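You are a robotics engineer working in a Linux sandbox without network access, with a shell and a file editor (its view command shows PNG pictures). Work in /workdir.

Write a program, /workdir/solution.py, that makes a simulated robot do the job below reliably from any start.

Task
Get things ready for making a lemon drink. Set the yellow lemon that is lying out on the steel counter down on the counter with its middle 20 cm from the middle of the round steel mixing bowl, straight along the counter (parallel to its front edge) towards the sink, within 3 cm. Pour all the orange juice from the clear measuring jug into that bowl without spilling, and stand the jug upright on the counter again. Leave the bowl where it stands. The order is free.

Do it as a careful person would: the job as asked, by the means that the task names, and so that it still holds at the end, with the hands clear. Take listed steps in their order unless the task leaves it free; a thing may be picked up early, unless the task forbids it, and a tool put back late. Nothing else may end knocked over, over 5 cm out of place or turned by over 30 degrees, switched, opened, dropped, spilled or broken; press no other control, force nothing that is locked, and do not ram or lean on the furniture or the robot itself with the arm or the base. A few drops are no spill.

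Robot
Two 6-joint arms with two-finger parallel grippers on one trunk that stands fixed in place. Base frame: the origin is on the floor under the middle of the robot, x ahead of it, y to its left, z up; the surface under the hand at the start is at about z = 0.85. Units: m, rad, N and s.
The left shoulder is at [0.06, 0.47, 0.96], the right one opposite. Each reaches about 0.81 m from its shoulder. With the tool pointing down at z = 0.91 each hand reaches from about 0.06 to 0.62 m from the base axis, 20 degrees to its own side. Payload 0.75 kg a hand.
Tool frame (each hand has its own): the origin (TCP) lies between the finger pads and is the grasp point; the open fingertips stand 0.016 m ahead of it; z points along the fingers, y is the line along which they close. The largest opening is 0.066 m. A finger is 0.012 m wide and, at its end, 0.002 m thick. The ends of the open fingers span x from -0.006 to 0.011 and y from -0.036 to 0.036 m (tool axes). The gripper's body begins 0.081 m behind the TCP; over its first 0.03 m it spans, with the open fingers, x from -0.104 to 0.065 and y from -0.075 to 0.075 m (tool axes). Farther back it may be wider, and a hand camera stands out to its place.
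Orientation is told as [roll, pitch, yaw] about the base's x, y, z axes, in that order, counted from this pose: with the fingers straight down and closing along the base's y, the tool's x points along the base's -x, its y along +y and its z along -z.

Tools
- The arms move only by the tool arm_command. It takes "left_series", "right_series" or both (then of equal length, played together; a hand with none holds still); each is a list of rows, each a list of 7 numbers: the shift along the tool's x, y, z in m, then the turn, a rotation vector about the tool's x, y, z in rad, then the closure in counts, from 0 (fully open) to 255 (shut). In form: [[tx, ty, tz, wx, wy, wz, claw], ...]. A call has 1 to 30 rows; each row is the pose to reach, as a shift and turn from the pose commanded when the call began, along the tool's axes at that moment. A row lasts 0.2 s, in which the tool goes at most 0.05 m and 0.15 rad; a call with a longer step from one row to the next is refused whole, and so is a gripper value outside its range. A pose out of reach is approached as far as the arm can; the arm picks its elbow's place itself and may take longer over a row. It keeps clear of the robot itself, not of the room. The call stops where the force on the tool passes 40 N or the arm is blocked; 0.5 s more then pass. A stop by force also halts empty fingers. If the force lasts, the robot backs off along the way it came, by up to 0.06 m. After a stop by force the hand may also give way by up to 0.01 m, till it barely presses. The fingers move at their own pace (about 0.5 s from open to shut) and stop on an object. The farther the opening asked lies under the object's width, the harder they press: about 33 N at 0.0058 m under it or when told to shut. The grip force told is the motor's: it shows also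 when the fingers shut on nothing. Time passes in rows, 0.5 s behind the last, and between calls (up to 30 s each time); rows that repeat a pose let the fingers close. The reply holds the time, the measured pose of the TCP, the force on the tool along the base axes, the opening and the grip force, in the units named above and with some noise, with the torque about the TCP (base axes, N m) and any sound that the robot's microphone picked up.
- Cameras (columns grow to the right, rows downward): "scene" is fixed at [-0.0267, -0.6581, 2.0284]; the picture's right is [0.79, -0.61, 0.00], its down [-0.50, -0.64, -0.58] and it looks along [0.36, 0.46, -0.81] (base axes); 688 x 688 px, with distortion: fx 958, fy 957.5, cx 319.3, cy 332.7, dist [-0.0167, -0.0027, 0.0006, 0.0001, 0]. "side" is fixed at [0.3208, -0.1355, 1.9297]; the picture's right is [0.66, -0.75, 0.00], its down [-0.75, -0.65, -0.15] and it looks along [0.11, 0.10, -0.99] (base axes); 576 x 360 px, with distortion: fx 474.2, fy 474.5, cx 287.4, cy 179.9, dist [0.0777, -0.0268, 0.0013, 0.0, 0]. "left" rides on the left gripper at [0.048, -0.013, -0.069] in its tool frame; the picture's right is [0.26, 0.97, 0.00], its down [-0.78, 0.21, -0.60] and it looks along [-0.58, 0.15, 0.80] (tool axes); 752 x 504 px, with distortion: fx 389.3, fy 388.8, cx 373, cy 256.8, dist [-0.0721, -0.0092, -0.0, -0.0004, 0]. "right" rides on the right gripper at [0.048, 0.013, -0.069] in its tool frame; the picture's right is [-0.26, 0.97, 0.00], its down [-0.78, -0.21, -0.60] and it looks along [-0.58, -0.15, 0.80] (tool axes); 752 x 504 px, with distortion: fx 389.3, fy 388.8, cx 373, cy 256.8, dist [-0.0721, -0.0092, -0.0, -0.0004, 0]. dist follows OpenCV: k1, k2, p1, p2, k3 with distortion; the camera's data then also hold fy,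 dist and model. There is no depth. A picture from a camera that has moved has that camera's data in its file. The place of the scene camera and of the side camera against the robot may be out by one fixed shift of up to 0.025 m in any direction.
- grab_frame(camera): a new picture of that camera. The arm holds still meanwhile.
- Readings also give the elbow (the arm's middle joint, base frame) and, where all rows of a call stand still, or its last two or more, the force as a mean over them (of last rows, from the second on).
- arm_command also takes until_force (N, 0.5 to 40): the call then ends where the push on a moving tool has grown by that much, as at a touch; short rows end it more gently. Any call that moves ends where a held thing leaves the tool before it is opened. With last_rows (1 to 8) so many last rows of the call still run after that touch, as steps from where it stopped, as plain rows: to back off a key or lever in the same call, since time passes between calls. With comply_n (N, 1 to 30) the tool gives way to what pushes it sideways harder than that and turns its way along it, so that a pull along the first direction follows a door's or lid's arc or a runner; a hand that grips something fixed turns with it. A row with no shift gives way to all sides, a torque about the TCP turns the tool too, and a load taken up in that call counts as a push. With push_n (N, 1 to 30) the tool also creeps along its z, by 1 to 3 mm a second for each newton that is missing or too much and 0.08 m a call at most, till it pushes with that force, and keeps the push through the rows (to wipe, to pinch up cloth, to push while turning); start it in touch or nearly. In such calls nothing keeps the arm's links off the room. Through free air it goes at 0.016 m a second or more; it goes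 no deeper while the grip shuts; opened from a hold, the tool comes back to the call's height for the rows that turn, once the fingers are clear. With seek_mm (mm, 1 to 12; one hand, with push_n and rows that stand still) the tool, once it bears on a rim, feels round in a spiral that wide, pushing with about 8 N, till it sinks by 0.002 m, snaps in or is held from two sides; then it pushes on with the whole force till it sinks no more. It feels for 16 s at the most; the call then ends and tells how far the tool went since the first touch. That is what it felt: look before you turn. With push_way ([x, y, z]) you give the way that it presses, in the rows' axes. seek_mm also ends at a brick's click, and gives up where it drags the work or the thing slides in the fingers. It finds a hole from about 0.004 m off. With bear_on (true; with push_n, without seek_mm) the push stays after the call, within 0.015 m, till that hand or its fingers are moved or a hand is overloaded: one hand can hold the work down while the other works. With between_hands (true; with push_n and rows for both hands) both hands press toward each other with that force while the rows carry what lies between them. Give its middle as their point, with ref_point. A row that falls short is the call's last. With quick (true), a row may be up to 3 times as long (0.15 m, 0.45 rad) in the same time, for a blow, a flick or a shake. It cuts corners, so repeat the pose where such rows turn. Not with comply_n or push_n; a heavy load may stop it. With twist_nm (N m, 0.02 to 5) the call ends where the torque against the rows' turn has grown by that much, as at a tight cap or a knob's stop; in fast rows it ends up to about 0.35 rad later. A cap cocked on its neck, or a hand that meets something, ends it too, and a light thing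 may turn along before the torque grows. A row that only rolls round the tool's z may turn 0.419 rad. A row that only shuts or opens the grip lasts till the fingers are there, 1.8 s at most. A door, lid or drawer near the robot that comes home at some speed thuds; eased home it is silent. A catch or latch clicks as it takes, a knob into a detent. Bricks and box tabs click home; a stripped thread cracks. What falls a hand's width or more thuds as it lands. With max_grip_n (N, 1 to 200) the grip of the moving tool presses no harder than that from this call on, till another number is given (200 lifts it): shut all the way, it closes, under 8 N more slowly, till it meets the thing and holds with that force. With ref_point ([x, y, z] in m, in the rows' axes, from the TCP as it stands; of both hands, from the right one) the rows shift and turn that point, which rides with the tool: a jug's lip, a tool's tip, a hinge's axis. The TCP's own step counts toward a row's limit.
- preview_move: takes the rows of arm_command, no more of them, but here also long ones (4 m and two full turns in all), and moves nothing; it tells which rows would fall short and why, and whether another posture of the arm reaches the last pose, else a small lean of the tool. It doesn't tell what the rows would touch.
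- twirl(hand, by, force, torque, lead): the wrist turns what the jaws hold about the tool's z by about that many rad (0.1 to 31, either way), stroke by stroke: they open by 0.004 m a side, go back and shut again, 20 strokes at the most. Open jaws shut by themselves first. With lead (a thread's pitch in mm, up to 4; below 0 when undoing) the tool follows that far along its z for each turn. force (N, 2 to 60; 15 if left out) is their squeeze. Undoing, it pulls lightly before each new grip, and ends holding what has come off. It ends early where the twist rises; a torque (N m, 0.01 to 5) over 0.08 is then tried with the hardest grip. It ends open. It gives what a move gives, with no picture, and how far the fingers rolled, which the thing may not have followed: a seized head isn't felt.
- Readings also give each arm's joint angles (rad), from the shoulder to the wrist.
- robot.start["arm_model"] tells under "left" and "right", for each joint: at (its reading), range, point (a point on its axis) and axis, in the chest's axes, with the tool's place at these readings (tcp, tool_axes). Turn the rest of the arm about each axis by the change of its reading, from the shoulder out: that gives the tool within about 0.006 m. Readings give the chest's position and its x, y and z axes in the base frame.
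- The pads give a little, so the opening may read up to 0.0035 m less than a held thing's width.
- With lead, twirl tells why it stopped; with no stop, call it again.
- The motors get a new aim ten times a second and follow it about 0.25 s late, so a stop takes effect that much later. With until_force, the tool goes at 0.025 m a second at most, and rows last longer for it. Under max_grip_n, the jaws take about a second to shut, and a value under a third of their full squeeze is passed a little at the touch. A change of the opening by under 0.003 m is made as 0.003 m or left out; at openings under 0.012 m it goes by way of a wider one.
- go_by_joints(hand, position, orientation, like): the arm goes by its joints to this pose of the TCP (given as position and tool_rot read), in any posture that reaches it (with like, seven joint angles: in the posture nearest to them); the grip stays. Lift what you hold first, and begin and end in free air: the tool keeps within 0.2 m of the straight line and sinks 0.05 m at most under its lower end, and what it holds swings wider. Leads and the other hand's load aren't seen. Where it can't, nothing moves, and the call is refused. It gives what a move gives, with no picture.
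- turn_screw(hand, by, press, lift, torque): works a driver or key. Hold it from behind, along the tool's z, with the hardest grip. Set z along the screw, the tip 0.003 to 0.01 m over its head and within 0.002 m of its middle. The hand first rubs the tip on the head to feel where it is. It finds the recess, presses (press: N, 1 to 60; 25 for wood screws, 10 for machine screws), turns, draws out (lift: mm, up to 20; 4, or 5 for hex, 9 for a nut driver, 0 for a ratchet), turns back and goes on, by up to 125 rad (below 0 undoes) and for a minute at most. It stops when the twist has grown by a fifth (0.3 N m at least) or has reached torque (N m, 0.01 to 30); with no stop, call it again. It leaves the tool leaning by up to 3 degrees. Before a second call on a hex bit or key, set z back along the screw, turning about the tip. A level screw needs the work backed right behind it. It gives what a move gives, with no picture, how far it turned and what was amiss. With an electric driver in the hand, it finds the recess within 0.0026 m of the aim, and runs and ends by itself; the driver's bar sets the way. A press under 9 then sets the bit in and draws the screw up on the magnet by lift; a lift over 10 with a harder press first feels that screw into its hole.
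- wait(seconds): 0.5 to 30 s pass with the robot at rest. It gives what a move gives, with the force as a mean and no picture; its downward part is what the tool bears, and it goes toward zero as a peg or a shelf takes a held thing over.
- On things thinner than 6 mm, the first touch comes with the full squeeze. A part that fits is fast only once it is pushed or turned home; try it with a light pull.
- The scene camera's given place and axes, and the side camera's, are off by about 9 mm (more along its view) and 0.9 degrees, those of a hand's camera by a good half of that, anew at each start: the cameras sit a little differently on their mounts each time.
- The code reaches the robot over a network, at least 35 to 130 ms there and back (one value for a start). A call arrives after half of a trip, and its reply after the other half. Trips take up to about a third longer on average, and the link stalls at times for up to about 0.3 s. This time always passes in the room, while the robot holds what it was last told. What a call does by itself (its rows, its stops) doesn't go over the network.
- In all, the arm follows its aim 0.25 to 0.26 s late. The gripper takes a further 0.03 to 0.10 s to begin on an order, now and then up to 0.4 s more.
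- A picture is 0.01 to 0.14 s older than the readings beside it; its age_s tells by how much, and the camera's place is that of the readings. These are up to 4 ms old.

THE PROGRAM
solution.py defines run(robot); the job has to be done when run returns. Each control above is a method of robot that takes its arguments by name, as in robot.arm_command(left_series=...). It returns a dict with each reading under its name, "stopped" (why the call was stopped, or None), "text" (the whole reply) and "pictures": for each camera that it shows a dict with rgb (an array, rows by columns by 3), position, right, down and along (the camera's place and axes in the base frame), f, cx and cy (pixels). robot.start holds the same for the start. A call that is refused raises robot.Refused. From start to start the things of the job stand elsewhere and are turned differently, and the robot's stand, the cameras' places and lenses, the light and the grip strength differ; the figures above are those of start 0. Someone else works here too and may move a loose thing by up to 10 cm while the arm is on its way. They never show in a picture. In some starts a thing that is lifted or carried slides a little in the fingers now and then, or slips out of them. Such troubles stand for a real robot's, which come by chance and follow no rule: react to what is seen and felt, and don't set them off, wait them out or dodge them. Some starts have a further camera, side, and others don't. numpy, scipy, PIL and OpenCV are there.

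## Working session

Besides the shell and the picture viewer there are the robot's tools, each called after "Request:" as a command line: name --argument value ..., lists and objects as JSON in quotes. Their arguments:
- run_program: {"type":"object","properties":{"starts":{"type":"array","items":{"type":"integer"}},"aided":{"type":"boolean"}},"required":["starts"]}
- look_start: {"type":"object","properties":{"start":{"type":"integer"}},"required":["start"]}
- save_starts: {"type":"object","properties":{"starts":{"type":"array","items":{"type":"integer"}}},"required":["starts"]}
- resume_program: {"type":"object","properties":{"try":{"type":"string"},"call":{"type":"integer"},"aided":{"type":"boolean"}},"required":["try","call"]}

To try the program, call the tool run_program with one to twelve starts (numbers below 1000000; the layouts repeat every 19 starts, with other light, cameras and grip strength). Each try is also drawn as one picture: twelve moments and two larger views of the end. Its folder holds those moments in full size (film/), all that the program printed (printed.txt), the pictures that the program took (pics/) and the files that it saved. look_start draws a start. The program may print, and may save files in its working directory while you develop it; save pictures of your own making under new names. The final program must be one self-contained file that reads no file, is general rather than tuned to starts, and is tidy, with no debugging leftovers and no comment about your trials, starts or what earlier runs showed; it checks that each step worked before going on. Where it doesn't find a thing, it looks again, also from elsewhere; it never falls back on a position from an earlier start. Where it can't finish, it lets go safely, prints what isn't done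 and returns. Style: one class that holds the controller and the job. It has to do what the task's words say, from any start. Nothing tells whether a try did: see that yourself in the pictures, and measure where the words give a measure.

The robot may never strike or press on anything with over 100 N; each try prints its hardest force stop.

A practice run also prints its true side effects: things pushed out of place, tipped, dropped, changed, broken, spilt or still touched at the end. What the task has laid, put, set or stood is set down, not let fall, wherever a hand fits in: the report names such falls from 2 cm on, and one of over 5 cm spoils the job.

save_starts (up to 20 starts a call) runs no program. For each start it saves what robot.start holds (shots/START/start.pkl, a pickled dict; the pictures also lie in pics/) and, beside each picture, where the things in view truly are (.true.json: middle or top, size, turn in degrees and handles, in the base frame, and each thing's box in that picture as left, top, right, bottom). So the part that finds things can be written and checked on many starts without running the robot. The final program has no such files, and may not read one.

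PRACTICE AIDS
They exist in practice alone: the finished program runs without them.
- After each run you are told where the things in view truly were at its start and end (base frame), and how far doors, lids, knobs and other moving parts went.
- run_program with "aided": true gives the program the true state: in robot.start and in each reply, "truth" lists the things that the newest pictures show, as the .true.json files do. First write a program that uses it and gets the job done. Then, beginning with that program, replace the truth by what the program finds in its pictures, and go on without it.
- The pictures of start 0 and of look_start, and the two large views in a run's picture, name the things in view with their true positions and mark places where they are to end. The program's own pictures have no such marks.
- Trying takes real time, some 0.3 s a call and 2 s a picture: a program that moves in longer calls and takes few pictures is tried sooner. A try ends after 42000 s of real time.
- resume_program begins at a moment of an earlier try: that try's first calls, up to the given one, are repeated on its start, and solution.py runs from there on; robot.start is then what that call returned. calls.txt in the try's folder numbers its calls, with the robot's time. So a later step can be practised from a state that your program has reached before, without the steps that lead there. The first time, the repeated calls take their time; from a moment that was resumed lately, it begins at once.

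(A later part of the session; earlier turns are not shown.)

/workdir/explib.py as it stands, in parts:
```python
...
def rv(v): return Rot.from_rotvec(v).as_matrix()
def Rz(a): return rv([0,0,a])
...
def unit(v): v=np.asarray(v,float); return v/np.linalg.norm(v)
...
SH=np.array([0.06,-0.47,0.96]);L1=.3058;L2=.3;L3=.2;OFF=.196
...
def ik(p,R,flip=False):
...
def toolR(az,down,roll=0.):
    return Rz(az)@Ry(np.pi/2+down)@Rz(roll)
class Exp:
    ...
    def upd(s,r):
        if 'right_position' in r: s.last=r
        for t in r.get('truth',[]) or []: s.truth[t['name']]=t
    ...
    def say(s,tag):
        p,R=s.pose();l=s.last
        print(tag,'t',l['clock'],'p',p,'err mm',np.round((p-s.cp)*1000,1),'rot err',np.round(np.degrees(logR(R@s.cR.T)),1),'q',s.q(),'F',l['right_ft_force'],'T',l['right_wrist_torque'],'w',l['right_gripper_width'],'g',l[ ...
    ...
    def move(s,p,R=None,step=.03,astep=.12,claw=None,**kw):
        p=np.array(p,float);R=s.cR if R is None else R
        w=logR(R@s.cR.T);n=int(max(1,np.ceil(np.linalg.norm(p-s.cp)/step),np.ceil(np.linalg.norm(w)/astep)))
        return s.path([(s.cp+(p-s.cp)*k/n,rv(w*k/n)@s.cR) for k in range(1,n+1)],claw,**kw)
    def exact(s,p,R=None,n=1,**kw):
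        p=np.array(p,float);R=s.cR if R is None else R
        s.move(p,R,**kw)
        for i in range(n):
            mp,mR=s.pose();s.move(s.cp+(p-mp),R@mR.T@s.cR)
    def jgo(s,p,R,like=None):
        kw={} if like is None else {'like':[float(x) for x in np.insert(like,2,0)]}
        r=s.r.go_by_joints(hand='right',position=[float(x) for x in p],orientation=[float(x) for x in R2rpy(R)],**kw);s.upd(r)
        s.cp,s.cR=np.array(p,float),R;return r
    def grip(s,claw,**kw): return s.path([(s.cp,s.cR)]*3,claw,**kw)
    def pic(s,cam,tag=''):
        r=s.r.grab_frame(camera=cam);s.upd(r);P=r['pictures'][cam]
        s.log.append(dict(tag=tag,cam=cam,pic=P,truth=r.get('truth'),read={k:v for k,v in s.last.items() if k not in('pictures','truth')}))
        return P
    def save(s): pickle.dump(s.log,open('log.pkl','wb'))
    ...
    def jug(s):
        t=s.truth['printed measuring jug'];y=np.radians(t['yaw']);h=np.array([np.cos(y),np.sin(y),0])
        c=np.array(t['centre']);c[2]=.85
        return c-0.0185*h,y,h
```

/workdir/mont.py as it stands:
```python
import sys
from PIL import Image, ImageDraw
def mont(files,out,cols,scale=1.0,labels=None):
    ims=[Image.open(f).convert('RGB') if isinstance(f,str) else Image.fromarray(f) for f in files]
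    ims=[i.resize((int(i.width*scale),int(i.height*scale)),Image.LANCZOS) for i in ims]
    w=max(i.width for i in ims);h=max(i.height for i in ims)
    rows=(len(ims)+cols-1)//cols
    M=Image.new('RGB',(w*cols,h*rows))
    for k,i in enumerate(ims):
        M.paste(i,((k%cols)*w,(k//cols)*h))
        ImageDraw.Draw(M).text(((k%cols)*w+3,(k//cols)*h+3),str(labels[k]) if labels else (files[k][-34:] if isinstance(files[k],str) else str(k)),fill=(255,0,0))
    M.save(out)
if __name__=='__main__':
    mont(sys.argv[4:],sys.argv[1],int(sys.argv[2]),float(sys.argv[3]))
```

View /workdir/v/a.png

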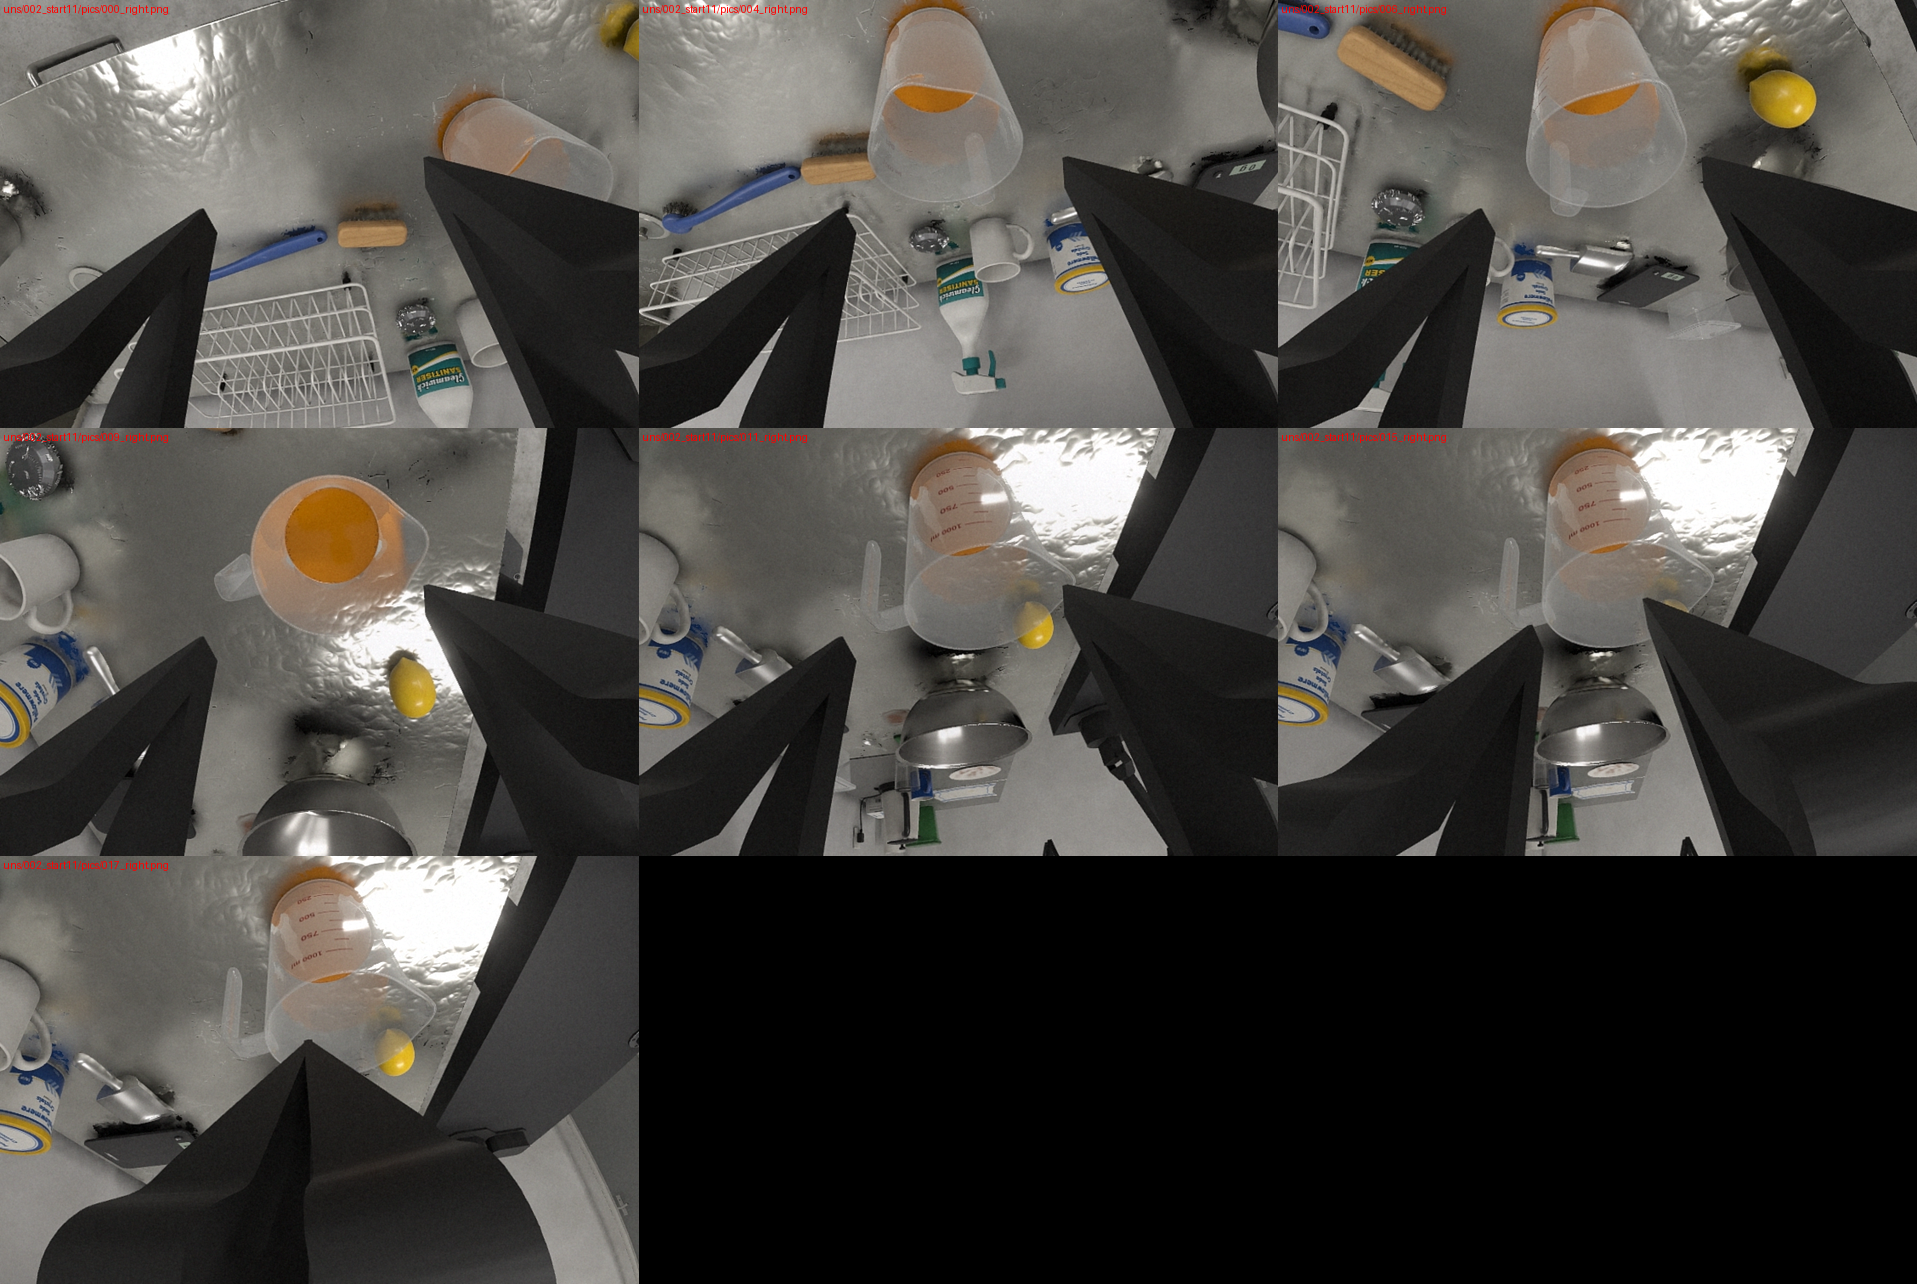

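```bash
cd /workdir; cat > zoom.py <<'E'
import sys,cv2,numpy as np
def zoom(im,x0,y0,x1,y1,k,gain=1.0):
    c=cv2.resize(im[y0:y1,x0:x1],None,fx=k,fy=k,interpolation=cv2.INTER_CUBIC).astype(float)
    m=np.median(c);c=np.clip((c-m)*gain+120,0,255).astype(np.uint8).copy()
    for x in range((x0//20+1)*20,x1,20):
        X=int((x-x0+.5)*k);cv2.line(c,(X,0),(X,8),(0,0,255));cv2.putText(c,str(x),(X-12,20),0,.4,(0,0,255))
        for y in range((y0//20+1)*20,y1,20): cv2.circle(c,(X,int((y-y0+.5)*k)),1,(0,0,255),-1)
    for y in range((y0//20+1)*20,y1,20):
        Y=int((y-y0+.5)*k);cv2.putText(c,str(y),(0,Y+4),0,.4,(0,0,255))
    return c
E
python3 - <<'E'
from zoom import *
a=zoom(cv2.imread('runs/002_start11/pics/009_right.png'),240,10,520,280,3.4,1.8)
b=zoom(cv2.imread('runs/002_start11/pics/011_right.png'),240,10,520,280,3.4,1.8)
cv2.imwrite('v/a.png',np.hstack([a,b]))
E
```

```text
(no output)
```

View /workdir/v/a.png

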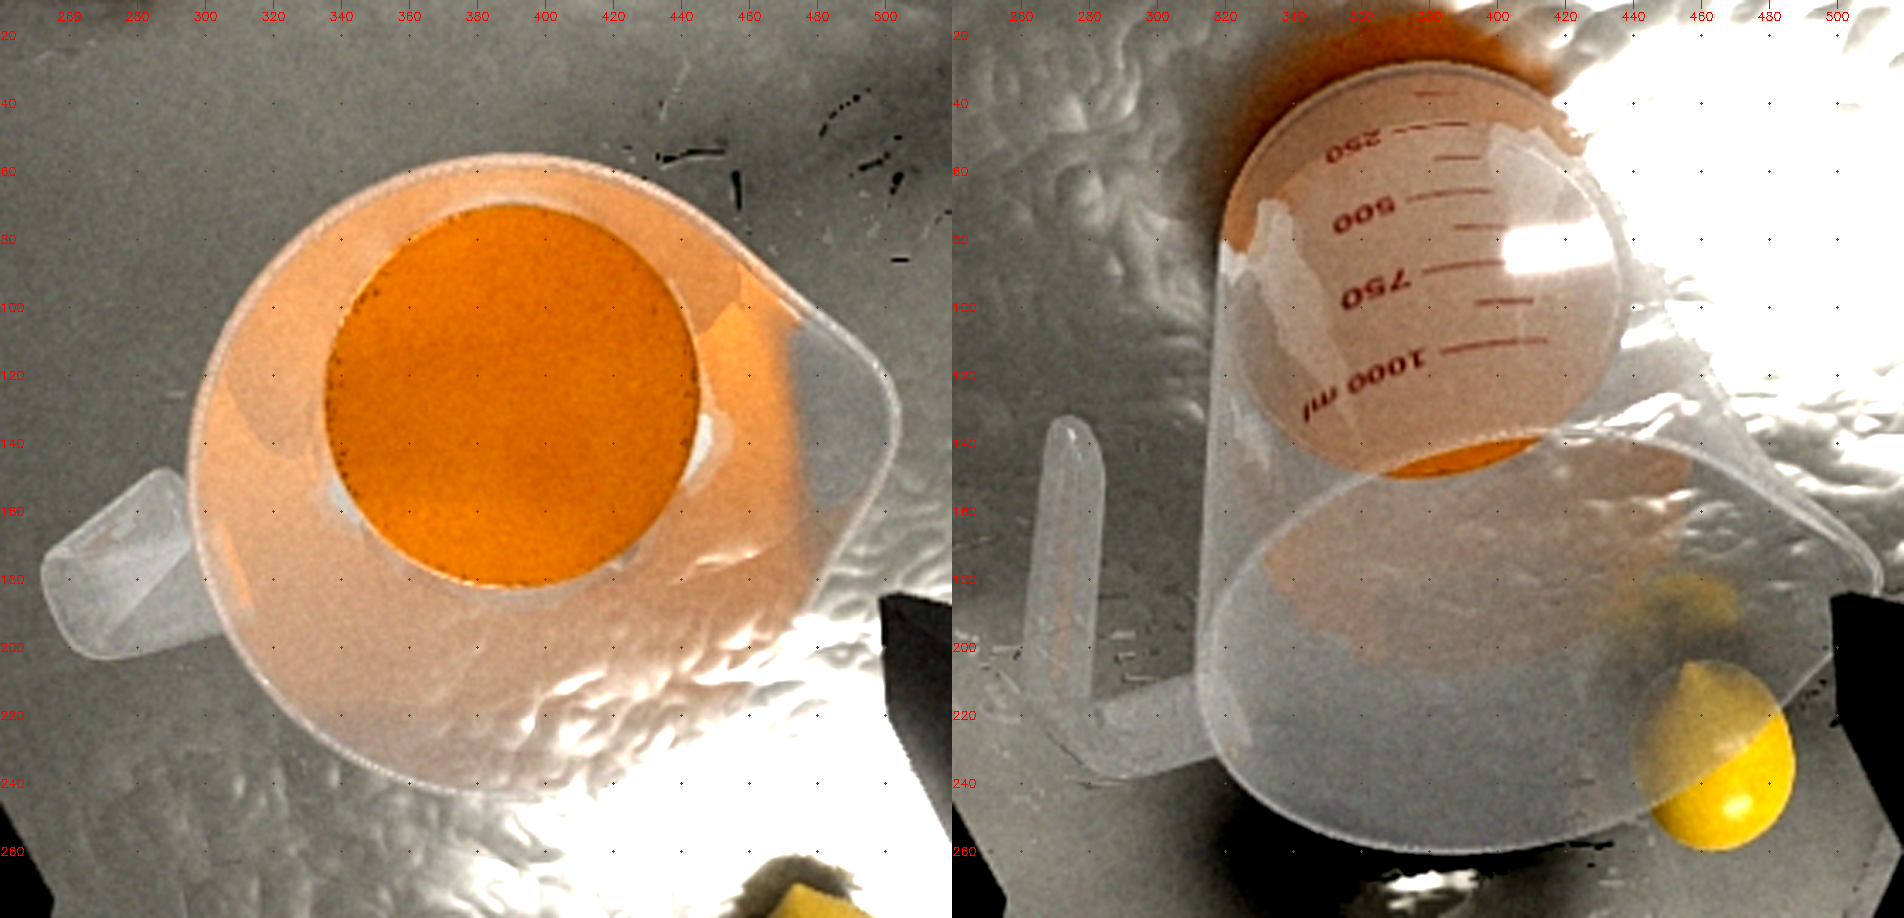

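```bash
cd /workdir; cat > fit0.py <<'E'
from explib import *
from zoom import *
from scipy.optimize import least_squares
L=pickle.load(open('runs/002_start11/log.pkl','rb'))
P={l['tag']:l['pic'] for l in L}
def proj(p,X,dx=np.zeros(6)):
    A=np.array([p['right'],p['down'],p['along']])@rv(dx[3:]).T
    c=(X-p['position']-dx[:3])@A.T;x=c[:,:2]/c[:,2:];r2=(x**2).sum(1,keepdims=True);k=p['dist']
    return x*(1+k[0]*r2+k[1]*r2**2)*[p['f'],p['fy']]+[p['cx'],p['cy']]
yaw=np.radians(12);J=Rz(yaw)
def model(m):
    sp,sw,rb,zj,hz,hb,hr,hw,ht,sz,hr2=m
    a=np.linspace(-np.pi,np.pi,721);b=np.clip(1-np.abs(np.abs(a)-np.pi)/sw,0,1);b=np.sin(b*np.pi/2)**2
    r=.06+sp*b
    rim=np.c_[r*np.cos(a),r*np.sin(a),.145+sz*b]
    base=np.c_[rb*np.cos(a),rb*np.sin(a),0*a+.001];rj=rb+(.06-rb)*zj/.145-.002
    ju=np.c_[rj*np.cos(a),rj*np.sin(a),0*a+zj]
    t=np.linspace(0,1,100)[:,None]
    def seg(A,B): return np.array(A)*(1-t)+np.array(B)*t
    H={}
    for sx in(-1,1):
        for sy in(-1,1):
            H['v',sx,sy]=seg([hr+sx*ht,sy*hw,hz],[hr2+sx*ht,sy*hw,hb]);H['h',sx,sy]=seg([.058,sy*hw,hz+sx*ht],[hr,sy*hw,hz+sx*ht])
    c=np.array([.465,-.29,.85])-J[:,0]*(.0865-.06-sp)
    return {k:v@J.T+c for k,v in dict(rim=rim,base=base,ju=ju).items()}|{k:v@J.T+c for k,v in H.items()}
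obs={'top100':{'rim':[(390,55),(295.5,150),(320,217),(380,244),(440,69.5),(309,100),(350,63),(504.5,132),(480,101),(500,117),(498,158),(484,183),(460,84),(300,180),(345,235)],
 'ju':[(390,69.5),(335,126),(445.5,126),(390,182.5),(351,86),(430,166),(351,166)]},
 'ob100':{'rim':[(312,215),(320,180),(340,161),(380,142),(420,136),(460,146),(490,162),(513,180),(500,200),(440,249),(385,261),(340,252),(320,235)],
 'base':[(380,27.5),(350,34),(330,50),(320,70),(410,35)],'ju':[(380,150.5),(400,146.5),(436,95),(340,135)]}}
def res(x):
    M=model(x[:11]);o=[]
    for i,(k,ob) in enumerate(obs.items()):
        dx=x[11+6*i:17+6*i]
        for n,pts in ob.items():
            uv=proj(P[k],M[n],dx)
            for q in pts:
                j=np.argmin(((uv-q)**2).sum(1));j=min(j,len(uv)-2);t=unit(uv[j+1]-uv[j]);o.append(t[0]*(q-uv[j])[1]-t[1]*(q-uv[j])[0])
        o+=list(dx[:3]/.01)+list(dx[3:]/.07)
    return np.r_[o,(x[:11]-m0)/.01*[1,.01,1,1,1,1,1,1,1,1,1]]
m0=np.array([.012,.7,.051,.03,.128,.06,.092,.011,.006,0,.095])
r=least_squares(res,np.r_[m0,np.zeros(12)],x_scale=.01);print(np.round(r.x[:11],4),np.round(r.fun,1));print(np.round(r.x[11:].reshape(2,6)*[1e3,1e3,1e3,57,57,57],1))
M=model(r.x[:11]);ims=[]
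for i,k in enumerate(obs):
    im=zoom(P[k]['rgb'][...,::-1],240,10,520,280,3.4,1.8)
    for n,X in M.items():
        uv=(proj(P[k],X,r.x[11+6*i:17+6*i])-[240,10]+.5)*3.4
        for q in uv[::4]: cv2.circle(im,tuple(map(int,q)),1,(0,255,0),-1)
    ims.append(im)
cv2.imwrite('v/a.png',np.hstack(ims))
E
python3 fit0.py
```

```text
[ 0.0132  0.5722  0.0504  0.026   0.128   0.06    0.092   0.011   0.006
 -0.0033  0.095 ] [-0.1 -0.8  1.2 -1.  -0.8  0.3  0.9 -0.7 -0.4  0.6 -1.1  2.1  0.4 -0.7
  0.5 -0.1 -0.1 -0.4 -0.3  0.3  0.4 -0.3 -0.2 -0.9 -0.1  0.2 -0.1  0.9
 -1.6  0.8  0.2  0.   0.5 -1.6 -0.5  1.2 -0.5  0.   0.5  0.6 -0.9  0.
  0.8  0.8  0.2  0.5  1.8  2.4 -3.  -3.2  0.2 -1.  -0.5  0.2 -0.3  0.7
  0.1 -0.1 -0.1 -0.4  0.   0.   0.   0.   0.  -0.3  0. ]
[[-1.6 -9.1 -1.2  0.7 -0.5  3.4]
 [ 2.5 -9.6 -5.5  0.9 -1.2  2.6]]
```

View /workdir/v/a.png

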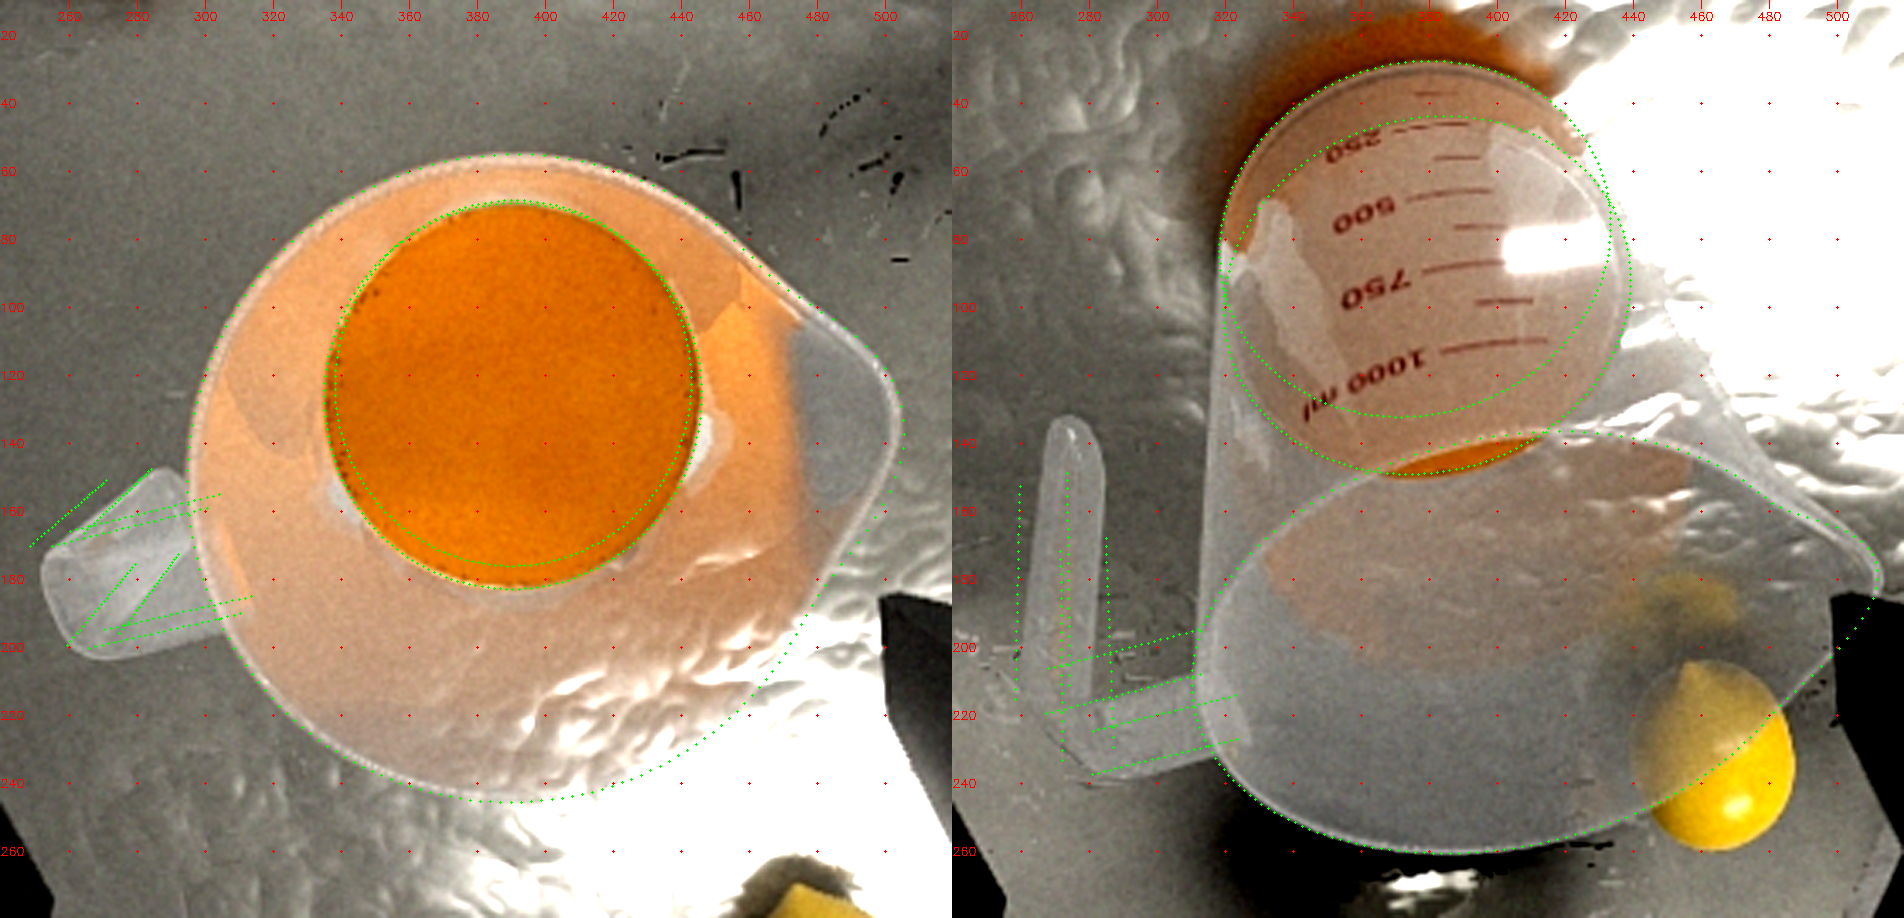

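```bash
cd /workdir; sed -i 's/c-0.0185\*h/c-0.0133*h/' explib.py; cat >> explib.py <<'E'
    def tj(s,tag,cam='scene'):
        s.pic(cam,tag);t=s.truth['printed measuring jug'];print('   JUG',tag,{k:v for k,v in t.items() if k not in('name','box')})
E
cat > e2.py <<'E'
def run(robot):
    s=Exp(robot);c,y,h=s.jug()
    radial=np.arctan2(c[1]+.47,c[0]-.06)
    az=min([y+np.pi/2,y-np.pi/2],key=lambda a:-np.cos(a-radial))
    R=toolR(az,np.radians(30));g=c+.094*h+[0,0,.095]+0.003*R[:,2]
    pre=g-.08*R[:,2]
    s.grip(70)
    s.jgo(pre+[0,0,.1],R,ik(pre+[0,0,.1],R));s.say('up')
    s.exact(pre,R,2);s.say('pre');s.pic('right','pre')
    s.exact(g,R,2,step=.015);s.say('at');print(g);s.pic('right','at');s.tj('at')
    s.grip(255);s.say('shut');s.pic('right','shut');s.tj('shut')
    s.move(s.cp+[0,0,.05],step=.01);s.say('lift');s.pic('right','lift');s.tj('lift')
    s.upd(robot.wait(seconds=5));s.tj('wait');s.say('wait')
    s.move(s.cp+[0,0,.05],step=.02);s.say('lift');s.tj('lift2')
    s.move(s.cp+[0,0,-.1],step=.01);s.say('down');s.tj('down')
    s.grip(70);s.tj('open');s.move(s.cp-.08*R[:,2],step=.015);s.move(s.cp+[0,0,.12]);s.tj('away')
    c,y,h=s.jug()
    R=toolR(y+np.pi if np.cos(y-radial)<0 else y,np.radians(90));g=c+.092*h+[0,0,.115]
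    s.jgo(g+[0,0,.1],R,ik(g+[0,0,.1],R));s.exact(g+[0,0,.06],R,2);s.pic('right','top pre')
    s.exact(g,R,2,step=.015);s.say('at');s.pic('right','top at');s.tj('at')
    s.grip(255);s.say('shut');s.tj('shut')
    s.move(s.cp+[0,0,.05],step=.01);s.say('lift');s.pic('right','top lift');s.tj('lift')
    s.upd(robot.wait(seconds=5));s.tj('wait');s.say('wait')
    s.move(s.cp+[0,0,-.05],step=.01);s.say('down');s.tj('down')
    s.grip(0);s.move(s.cp+[0,0,.12]);s.tj('away')
    s.save()
E
cat explib.py e2.py > solution.py
```

```text
(no output)
```

Request:
run_program --starts '[10]' --aided true

```text
start 10: the program ran to its end; ended at 51 s after 50 calls; force stops 0; side effects: none; picture: runs/003_start10/film.png
truly, at the start (base frame, m): lemon middle [0.337, -0.041, 0.878], turned -166.0 degrees; steel counter top top [0.625, -0.33, 0.85], turned -90.0 degrees; printed measuring jug middle [0.334, -0.268, 0.922], turned -59.0 degrees; steel mixing bowl middle [0.485, 0.189, 0.912], turned -90.0 degrees; nail brush middle [0.56, -0.4, 0.867], turned -102.0 degrees; dish brush middle [0.57, -0.59, 0.87], turned -86.0 degrees; scouring pad middle [0.6, 0.47, 0.855]
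truly, at the end (base frame, m): lemon middle [0.337, -0.041, 0.878], turned -166.0 degrees; steel counter top top [0.625, -0.33, 0.85], turned -90.0 degrees; printed measuring jug middle [0.356, -0.259, 0.922], turned -62.0 degrees; steel mixing bowl middle [0.485, 0.189, 0.912], turned -90.0 degrees; nail brush middle [0.56, -0.4, 0.867], turned -102.0 degrees; dish brush middle [0.57, -0.59, 0.87], turned -86.0 degrees; scouring pad middle [0.6, 0.47, 0.855]; steel scourer middle [0.782, -0.35, 0.866]
centre': [0.345, -0.265, 0.925], 'size': [0.173, 0.12, 0.145], 'yaw': -58.0, 'tilt': 2, 'foot_top_z': [0.848, 1.001], 'handles': [[0.387, -0.334, 0.934]]}
   JUG open {'centre': [0.347, -0.263, 0.922], 'size': [0.173, 0.12, 0.145], 'yaw': -59.0, 'tilt': 0, 'foot_top_z': [0.85, 0.995], 'handles': [[0.387, -0.333, 0.93]]}
   JUG away {'centre': [0.347, -0.263, 0.922], 'size': [0.173, 0.12, 0.145], 'yaw': -59.0, 'tilt': 0, 'foot_top_z': [0.85, 0.995], 'handles': [[0.387, -0.333, 0.93]]}
at t 36.6 p [ 0.3876 -0.3309  0.9632] err mm [ 0.3 -1.1 -0.7] rot err [-0.1  0.2 -0.2] q [ 0.401  0.04   1.85  -0.002  1.253 -1.709] F [-2.6, -1.0, 1.1] T [0.03, -0.05, -0.04] w 0.0475 g 0.0 None []
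   JUG at {'centre': [0.347, -0.263, 0.922], 'size': [0.173, 0.12, 0.145], 'yaw': -59.0, 'tilt': 0, 'foot_top_z': [0.85, 0.995], 'handles': [[0.387, -0.333, 0.93]]}
shut t 38.2 p [ 0.3874 -0.3312  0.9624] err mm [ 0.1 -1.4 -1.5] rot err [-0.1  0.2 -0.2] q [ 0.401  0.042  1.852 -0.002  1.253 -1.709] F [1.3, 1.0, 5.0] T [-0.15, 0.44, 0.0] w 0.0218 g 33.2 None []
   JUG shut {'centre': [0.347, -0.263, 0.923], 'size': [0.173, 0.12, 0.145], 'yaw': -58.0, 'tilt': 0, 'foot_top_z': [0.85, 0.995], 'handles': [[0.389, -0.332, 0.93]]}
lift t 40.0 p [ 0.3853 -0.331   0.9951] err mm [ -2.   -1.2 -18.8] rot err [-1.2  2.6 -0.1] q [ 0.405  0.037  1.747 -0.002  1.407 -1.709] F [0.8, -0.7, -11.7] T [-0.04, -0.33, 0.04] w 0.0218 g 33.0 None []
   JUG lift {'centre': [0.353, -0.269, 0.936], 'size': [0.173, 0.12, 0.145], 'yaw': -63.0, 'tilt': 14, 'foot_top_z': [0.843, 1.029], 'handles': [[0.388, -0.336, 0.963]]}
   JUG wait {'centre': [0.355, -0.27, 0.937], 'size': [0.173, 0.12, 0.145], 'yaw': -63.0, 'tilt': 16, 'foot_top_z': [0.843, 1.031], 'handles': [[0.389, -0.337, 0.966]]}
wait t 45.8 p [ 0.3855 -0.3307  0.9984] err mm [ -1.8  -0.9 -15.5] rot err [-1.1  2.3  0. ] q [ 0.405  0.031  1.74  -0.002  1.414 -1.709] F [0.9, 0.3, -7.6] T [0.02, -0.2, 0.04] w 0.0215 g 32.6 None []
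down t 47.7 p [ 0.3892 -0.3304  0.9648] err mm [ 1.9 -0.6  0.9] rot err [-0.1  0.1 -0.1] q [ 0.401  0.044  1.841 -0.002  1.26  -1.712] F [1.5, -0.8, 8.2] T [-0.06, 0.62, 0.04] w 0.0215 g 31.9 None []
   JUG down {'centre': [0.354, -0.259, 0.924], 'size': [0.173, 0.12, 0.145], 'yaw': -62.0, 'tilt': 1, 'foot_top_z': [0.849, 0.998], 'handles': [[0.391, -0.331, 0.932]]}
   JUG away {'centre': [0.356, -0.259, 0.922], 'size': [0.173, 0.12, 0.145], 'yaw': -62.0, 'tilt': 0, 'foot_top_z': [0.85, 0.995], 'handles': [[0.394, -0.33, 0.93]]}
```

```bash
cd /workdir; head -22 runs/003_start10/printed.txt | sed "s/'size': [^]]*], //"; cat > lg.py <<'E'
import sys,pickle
from mont import mont
L=pickle.load(open(sys.argv[1]+'/log.pkl','rb'))
cams=sys.argv[4].split(',')
S=[l for l in L if l['cam'] in cams and (len(sys.argv)<6 or any(l['tag'].startswith(t) for t in sys.argv[5:]))]
mont([l['pic']['rgb'] for l in S],'v/a.png',int(sys.argv[2]),float(sys.argv[3]),[l['tag'] for l in S])
E
python3 lg.py runs/003_start10 3 0.8 right
```

```text
up t 3.6 p [ 0.3194 -0.3717  1.079 ] err mm [ 1.  -0.2 -4.5] rot err [-0.2  1.3  0. ] q [ 0.084 -0.846  2.485  0.686  0.648 -0.822] F [8.9, -1.1, 6.5] T [-0.11, 0.3, 0.21] w 0.0479 g 0.0 None []
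pre t 6.6 p [ 0.3182 -0.3724  0.9813] err mm [ 0.7  0.8 -0.3] rot err [-0.1 -0.1 -0.3] q [ 0.084 -0.721  2.789  1.382  0.394 -1.602] F [5.7, 3.5, 2.7] T [-0.09, -0.08, -0.36] w 0.0479 g 0.0 None []
at t 10.1 p [ 0.3781 -0.3352  0.9432] err mm [-3.9 -1.5 -6.1] rot err [-0.4  1.1 -0.1] q [ 0.26  -0.283  2.683  2.414  0.37  -2.59 ] F [-9.3, -2.1, -1.5] T [0.09, -0.07, 0.07] w 0.0479 g 0.2 None []
[ 0.37779056 -0.33583529  0.9435    ]
   JUG at {'centre': [0.337, -0.263, 0.922], 'yaw': -56.0, 'tilt': 0, 'foot_top_z': [0.85, 0.995], 'handles': [[0.382, -0.33, 0.93]]}
shut t 11.8 p [ 0.379  -0.3349  0.9446] err mm [-3.  -1.2 -4.7] rot err [-0.6  0.6 -0. ] q [ 0.262 -0.283  2.681  2.429  0.375 -2.613] F [-7.4, -2.2, 4.5] T [-0.26, 0.36, 0.01] w 0.0096 g 33.0 None []
   JUG shut {'centre': [0.339, -0.267, 0.923], 'yaw': -56.0, 'tilt': 0, 'foot_top_z': [0.85, 0.995], 'handles': [[0.384, -0.334, 0.93]]}
lift t 13.9 p [ 0.3782 -0.3343  0.9807] err mm [ -3.8  -0.6 -18.6] rot err [-1.9  1.9  0.8] q [ 0.26  -0.412  2.599  1.742  0.251 -1.92 ] F [2.7, -1.7, -8.1] T [-0.06, -0.13, 0.22] w 0.0096 g 32.8 None []
   JUG lift {'centre': [0.344, -0.267, 0.959], 'yaw': -58.0, 'tilt': 3, 'foot_top_z': [0.882, 1.036], 'handles': [[0.386, -0.334, 0.97]]}
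   JUG wait {'centre': [0.346, -0.266, 0.961], 'yaw': -59.0, 'tilt': 3, 'foot_top_z': [0.884, 1.039], 'handles': [[0.387, -0.335, 0.972]]}
wait t 19.7 p [ 0.3795 -0.3346  0.9833] err mm [ -2.5  -0.9 -16. ] rot err [-1.8  1.8  0.7] q [ 0.26  -0.414  2.59   1.717  0.248 -1.888] F [4.7, -1.0, -6.2] T [-0.17, -0.16, 0.2] w 0.0096 g 32.8 None []
lift t 21.0 p [ 0.38   -0.3349  1.0302] err mm [ -2.   -1.2 -19.1] rot err [-1.7  2.2  0.7] q [ 0.257 -0.513  2.478  0.953  0.309 -1.098] F [2.7, 4.2, -11.8] T [-0.28, -0.29, -0.24] w 0.0096 g 32.6 None []
   JUG lift2 {'centre': [0.348, -0.265, 1.013], 'yaw': -58.0, 'tilt': 3, 'foot_top_z': [0.935, 1.091], 'handles': [[0.389, -0.333, 1.024]]}
down t 23.7 p [ 0.3815 -0.335   0.949 ] err mm [-0.5 -1.3 -0.3] rot err [-0.7  0.2  0.1] q [ 0.258 -0.29   2.67   2.398  0.367 -2.587] F [0.7, 2.1, 7.1] T [-0.4, 0.26, -0.1] w 0.0096 g 32.8 None []
   JUG down {'centre': [0.345, -0.265, 0.925], 'yaw': -58.0, 'tilt': 2, 'foot_top_z': [0.848, 1.001], 'handles': [[0.387, -0.334, 0.934]]}
   JUG open {'centre': [0.347, -0.263, 0.922], 'yaw': -59.0, 'tilt': 0, 'foot_top_z': [0.85, 0.995], 'handles': [[0.387, -0.333, 0.93]]}
   JUG away {'centre': [0.347, -0.263, 0.922], 'yaw': -59.0, 'tilt': 0, 'foot_top_z': [0.85, 0.995], 'handles': [[0.387, -0.333, 0.93]]}
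at t 36.6 p [ 0.3876 -0.3309  0.9632] err mm [ 0.3 -1.1 -0.7] rot err [-0.1  0.2 -0.2] q [ 0.401  0.04   1.85  -0.002  1.253 -1.709] F [-2.6, -1.0, 1.1] T [0.03, -0.05, -0.04] w 0.0475 g 0.0 None []
   JUG at {'centre': [0.347, -0.263, 0.922], 'yaw': -59.0, 'tilt': 0, 'foot_top_z': [0.85, 0.995], 'handles': [[0.387, -0.333, 0.93]]}
shut t 38.2 p [ 0.3874 -0.3312  0.9624] err mm [ 0.1 -1.4 -1.5] rot err [-0.1  0.2 -0.2] q [ 0.401  0.042  1.852 -0.002  1.253 -1.709] F [1.3, 1.0, 5.0] T [-0.15, 0.44, 0.0] w 0.0218 g 33.2 None []
   JUG shut {'centre': [0.347, -0.263, 0.923], 'yaw': -58.0, 'tilt': 0, 'foot_top_z': [0.85, 0.995], 'handles': [[0.389, -0.332, 0.93]]}
lift t 40.0 p [ 0.3853 -0.331   0.9951] err mm [ -2.   -1.2 -18.8] rot err [-1.2  2.6 -0.1] q [ 0.405  0.037  1.747 -0.002  1.407 -1.709] F [0.8, -0.7, -11.7] T [-0.04, -0.33, 0.04] w 0.0218 g 33.0 None []
```

View /workdir/v/a.png

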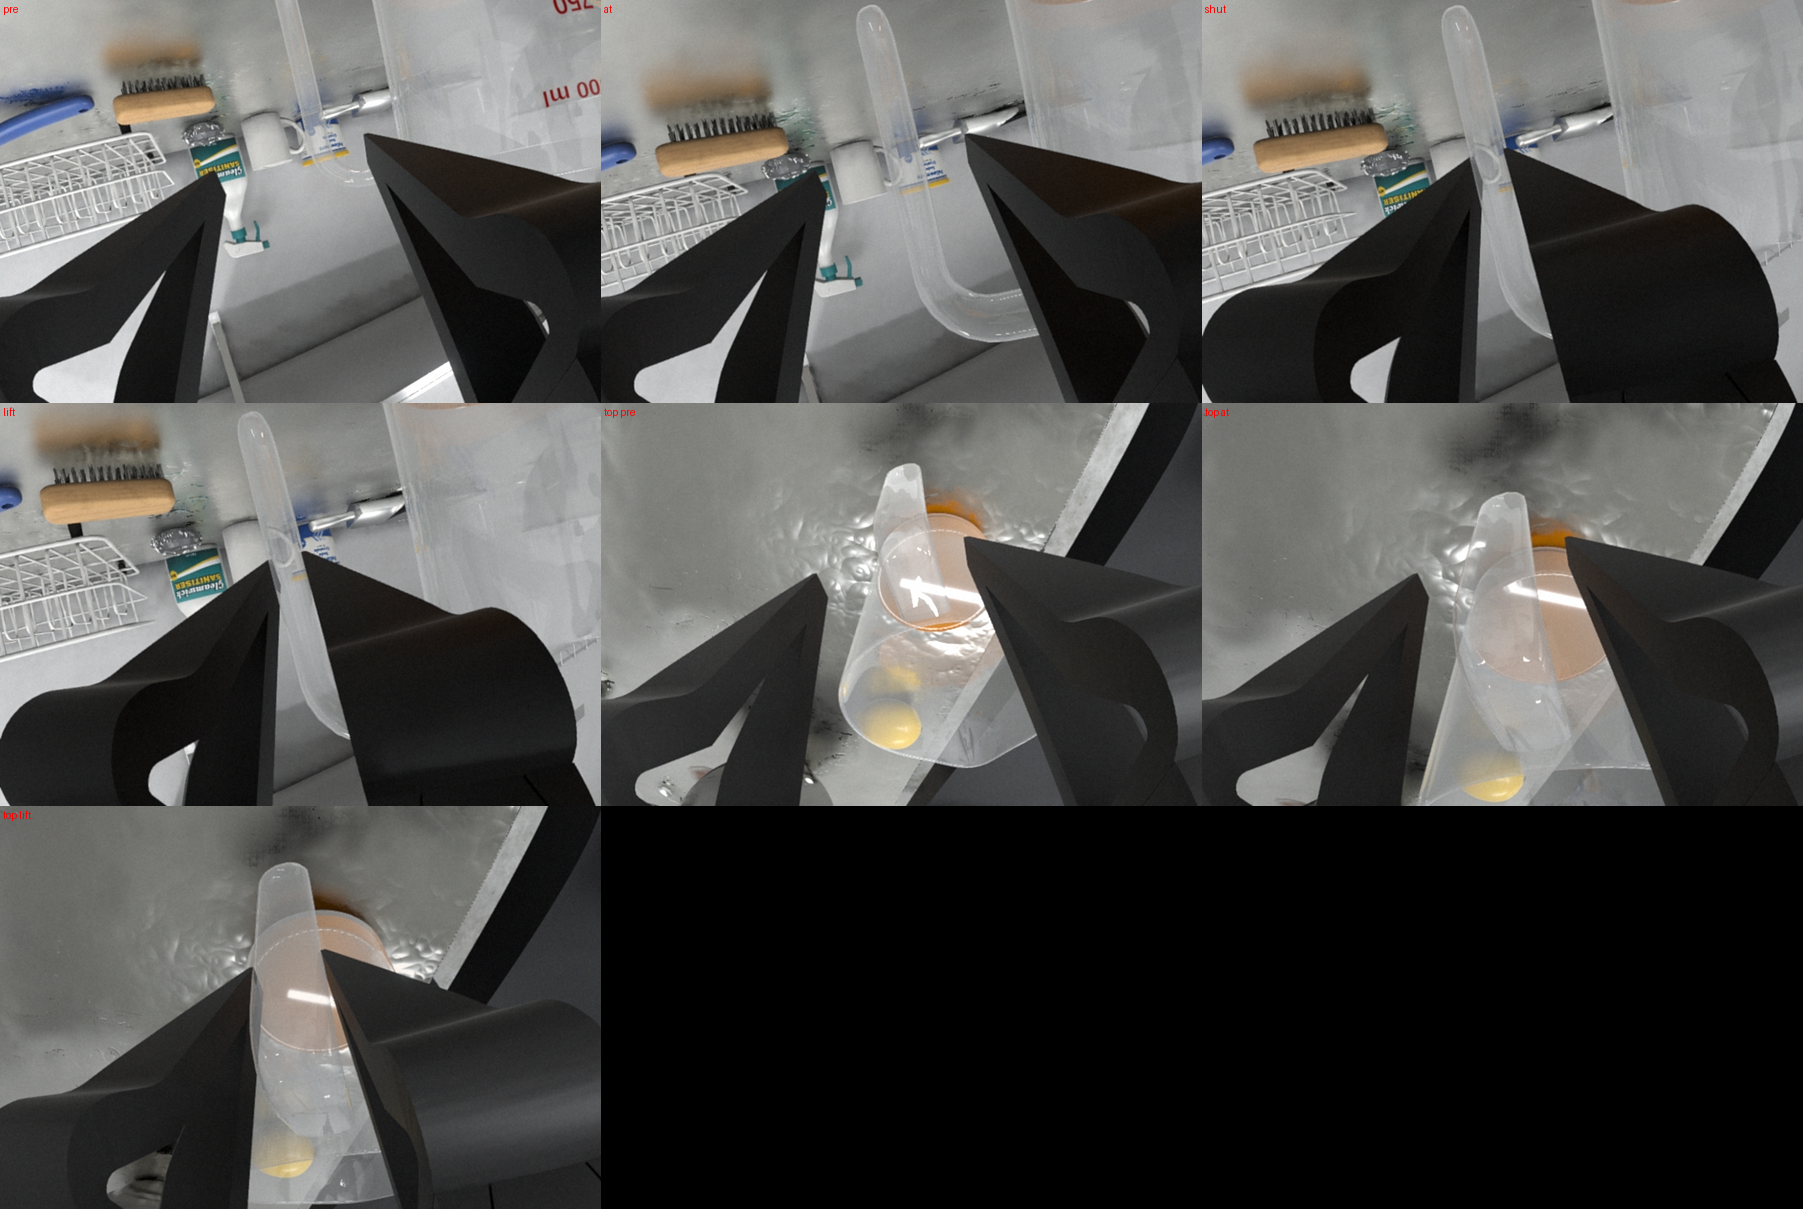

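```bash
cd /workdir
cat > plan0.py <<'E'
from explib import *
import json,glob
LIP=np.array([-.0732,0,.142])
def grasp_in_jug(side,down):
    R=toolR(side*np.pi/2,down);return np.array([.094,0,.095]),R
def pourpose(B,e,delta,off,th,side,down):
    g,Rg=grasp_in_jug(side,down)
    e0=np.array([np.cos(e),np.sin(e),0]);k=np.cross(Z,e0)
    Rj=rv(k*th)@Rz(e+np.pi+delta)
    rad=unit((B-SH)*[1,1,0])
    S=B*[1,1,0]-.03*e0-off*rad+[0,0,.975+.03+max(0,.145*np.cos(th))]
    return S+Rj@(g-LIP),Rj@Rg
if __name__=='__main__':
  for dist in (.69,.76,.80,.83):
    B=SH+dist*np.array([np.cos(1),np.sin(1),0])
    for down in (30,40,50):
        best=[]
        side=1
        for e in np.arange(-40,41,5):
          for delta in np.arange(-30,31,5):
            for off in (0,.02,.04,.06):
                Ps=[pourpose(B,1+np.pi/2+np.radians(e),np.radians(delta),off,np.radians(t),side,np.radians(down)) for t in(50,65,80,95,108)]
                D=max(np.linalg.norm(p-.2*R[:,2]-SH) for p,R in Ps)
                if D>.59: continue
                Q=np.array([ik(*P) for P in Ps])
                best.append(((delta/20)**2+(off/.04)**2+(max(0,D-.56)/.03)**2,e,delta,off,round(D,3),np.round(Q[:,3:].T,1).tolist()))
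        print(dist,down,*(min(best)[1:] if best else [None]))
E
python3 plan0.py
```

```text
0.69 30 -15 -5 0 0.567 [[-1.0, -1.3, -1.5, -1.8, -1.9], [0.8, 0.8, 0.9, 1.0, 1.0], [0.1, 0.1, 0.2, 0.1, -0.0]]
0.69 40 -15 -10 0.02 0.566 [[-1.1, -1.3, -1.6, -1.8, -2.0], [1.0, 1.1, 1.1, 1.2, 1.2], [0.2, 0.2, 0.3, 0.2, 0.1]]
0.69 50 -5 -20 0.02 0.572 [[-1.1, -1.4, -1.7, -2.0, -2.1], [1.1, 1.1, 1.2, 1.3, 1.3], [0.3, 0.4, 0.5, 0.6, 0.5]]
0.76 30 -15 -15 0.02 0.582 [[-1.2, -1.5, -1.7, -1.9, -2.1], [0.9, 0.9, 0.9, 1.0, 1.0], [0.3, 0.4, 0.4, 0.3, 0.2]]
0.76 40 -10 -20 0.04 0.583 [[-1.2, -1.5, -1.8, -2.0, -2.2], [1.0, 1.0, 1.1, 1.1, 1.2], [0.3, 0.4, 0.5, 0.5, 0.4]]
0.76 50 0 -30 0.04 0.59 [[-1.1, -1.5, -1.8, -2.1, -2.3], [1.1, 1.0, 1.1, 1.2, 1.3], [0.4, 0.6, 0.7, 0.8, 0.8]]
0.8 30 -15 -20 0.04 0.589 [[-1.3, -1.6, -1.8, -2.0, -2.2], [0.9, 0.9, 1.0, 1.0, 1.0], [0.4, 0.5, 0.5, 0.4, 0.3]]
0.8 40 -5 -25 0.06 0.588 [[-1.2, -1.5, -1.9, -2.1, -2.3], [0.9, 0.9, 1.0, 1.1, 1.1], [0.4, 0.5, 0.6, 0.7, 0.6]]
0.8 50 None
0.83 30 -10 -25 0.06 0.587 [[-1.4, -1.7, -2.0, -2.2, -2.4], [0.9, 0.9, 0.9, 1.0, 1.0], [0.6, 0.6, 0.7, 0.7, 0.6]]
0.83 40 None
0.83 50 None
```

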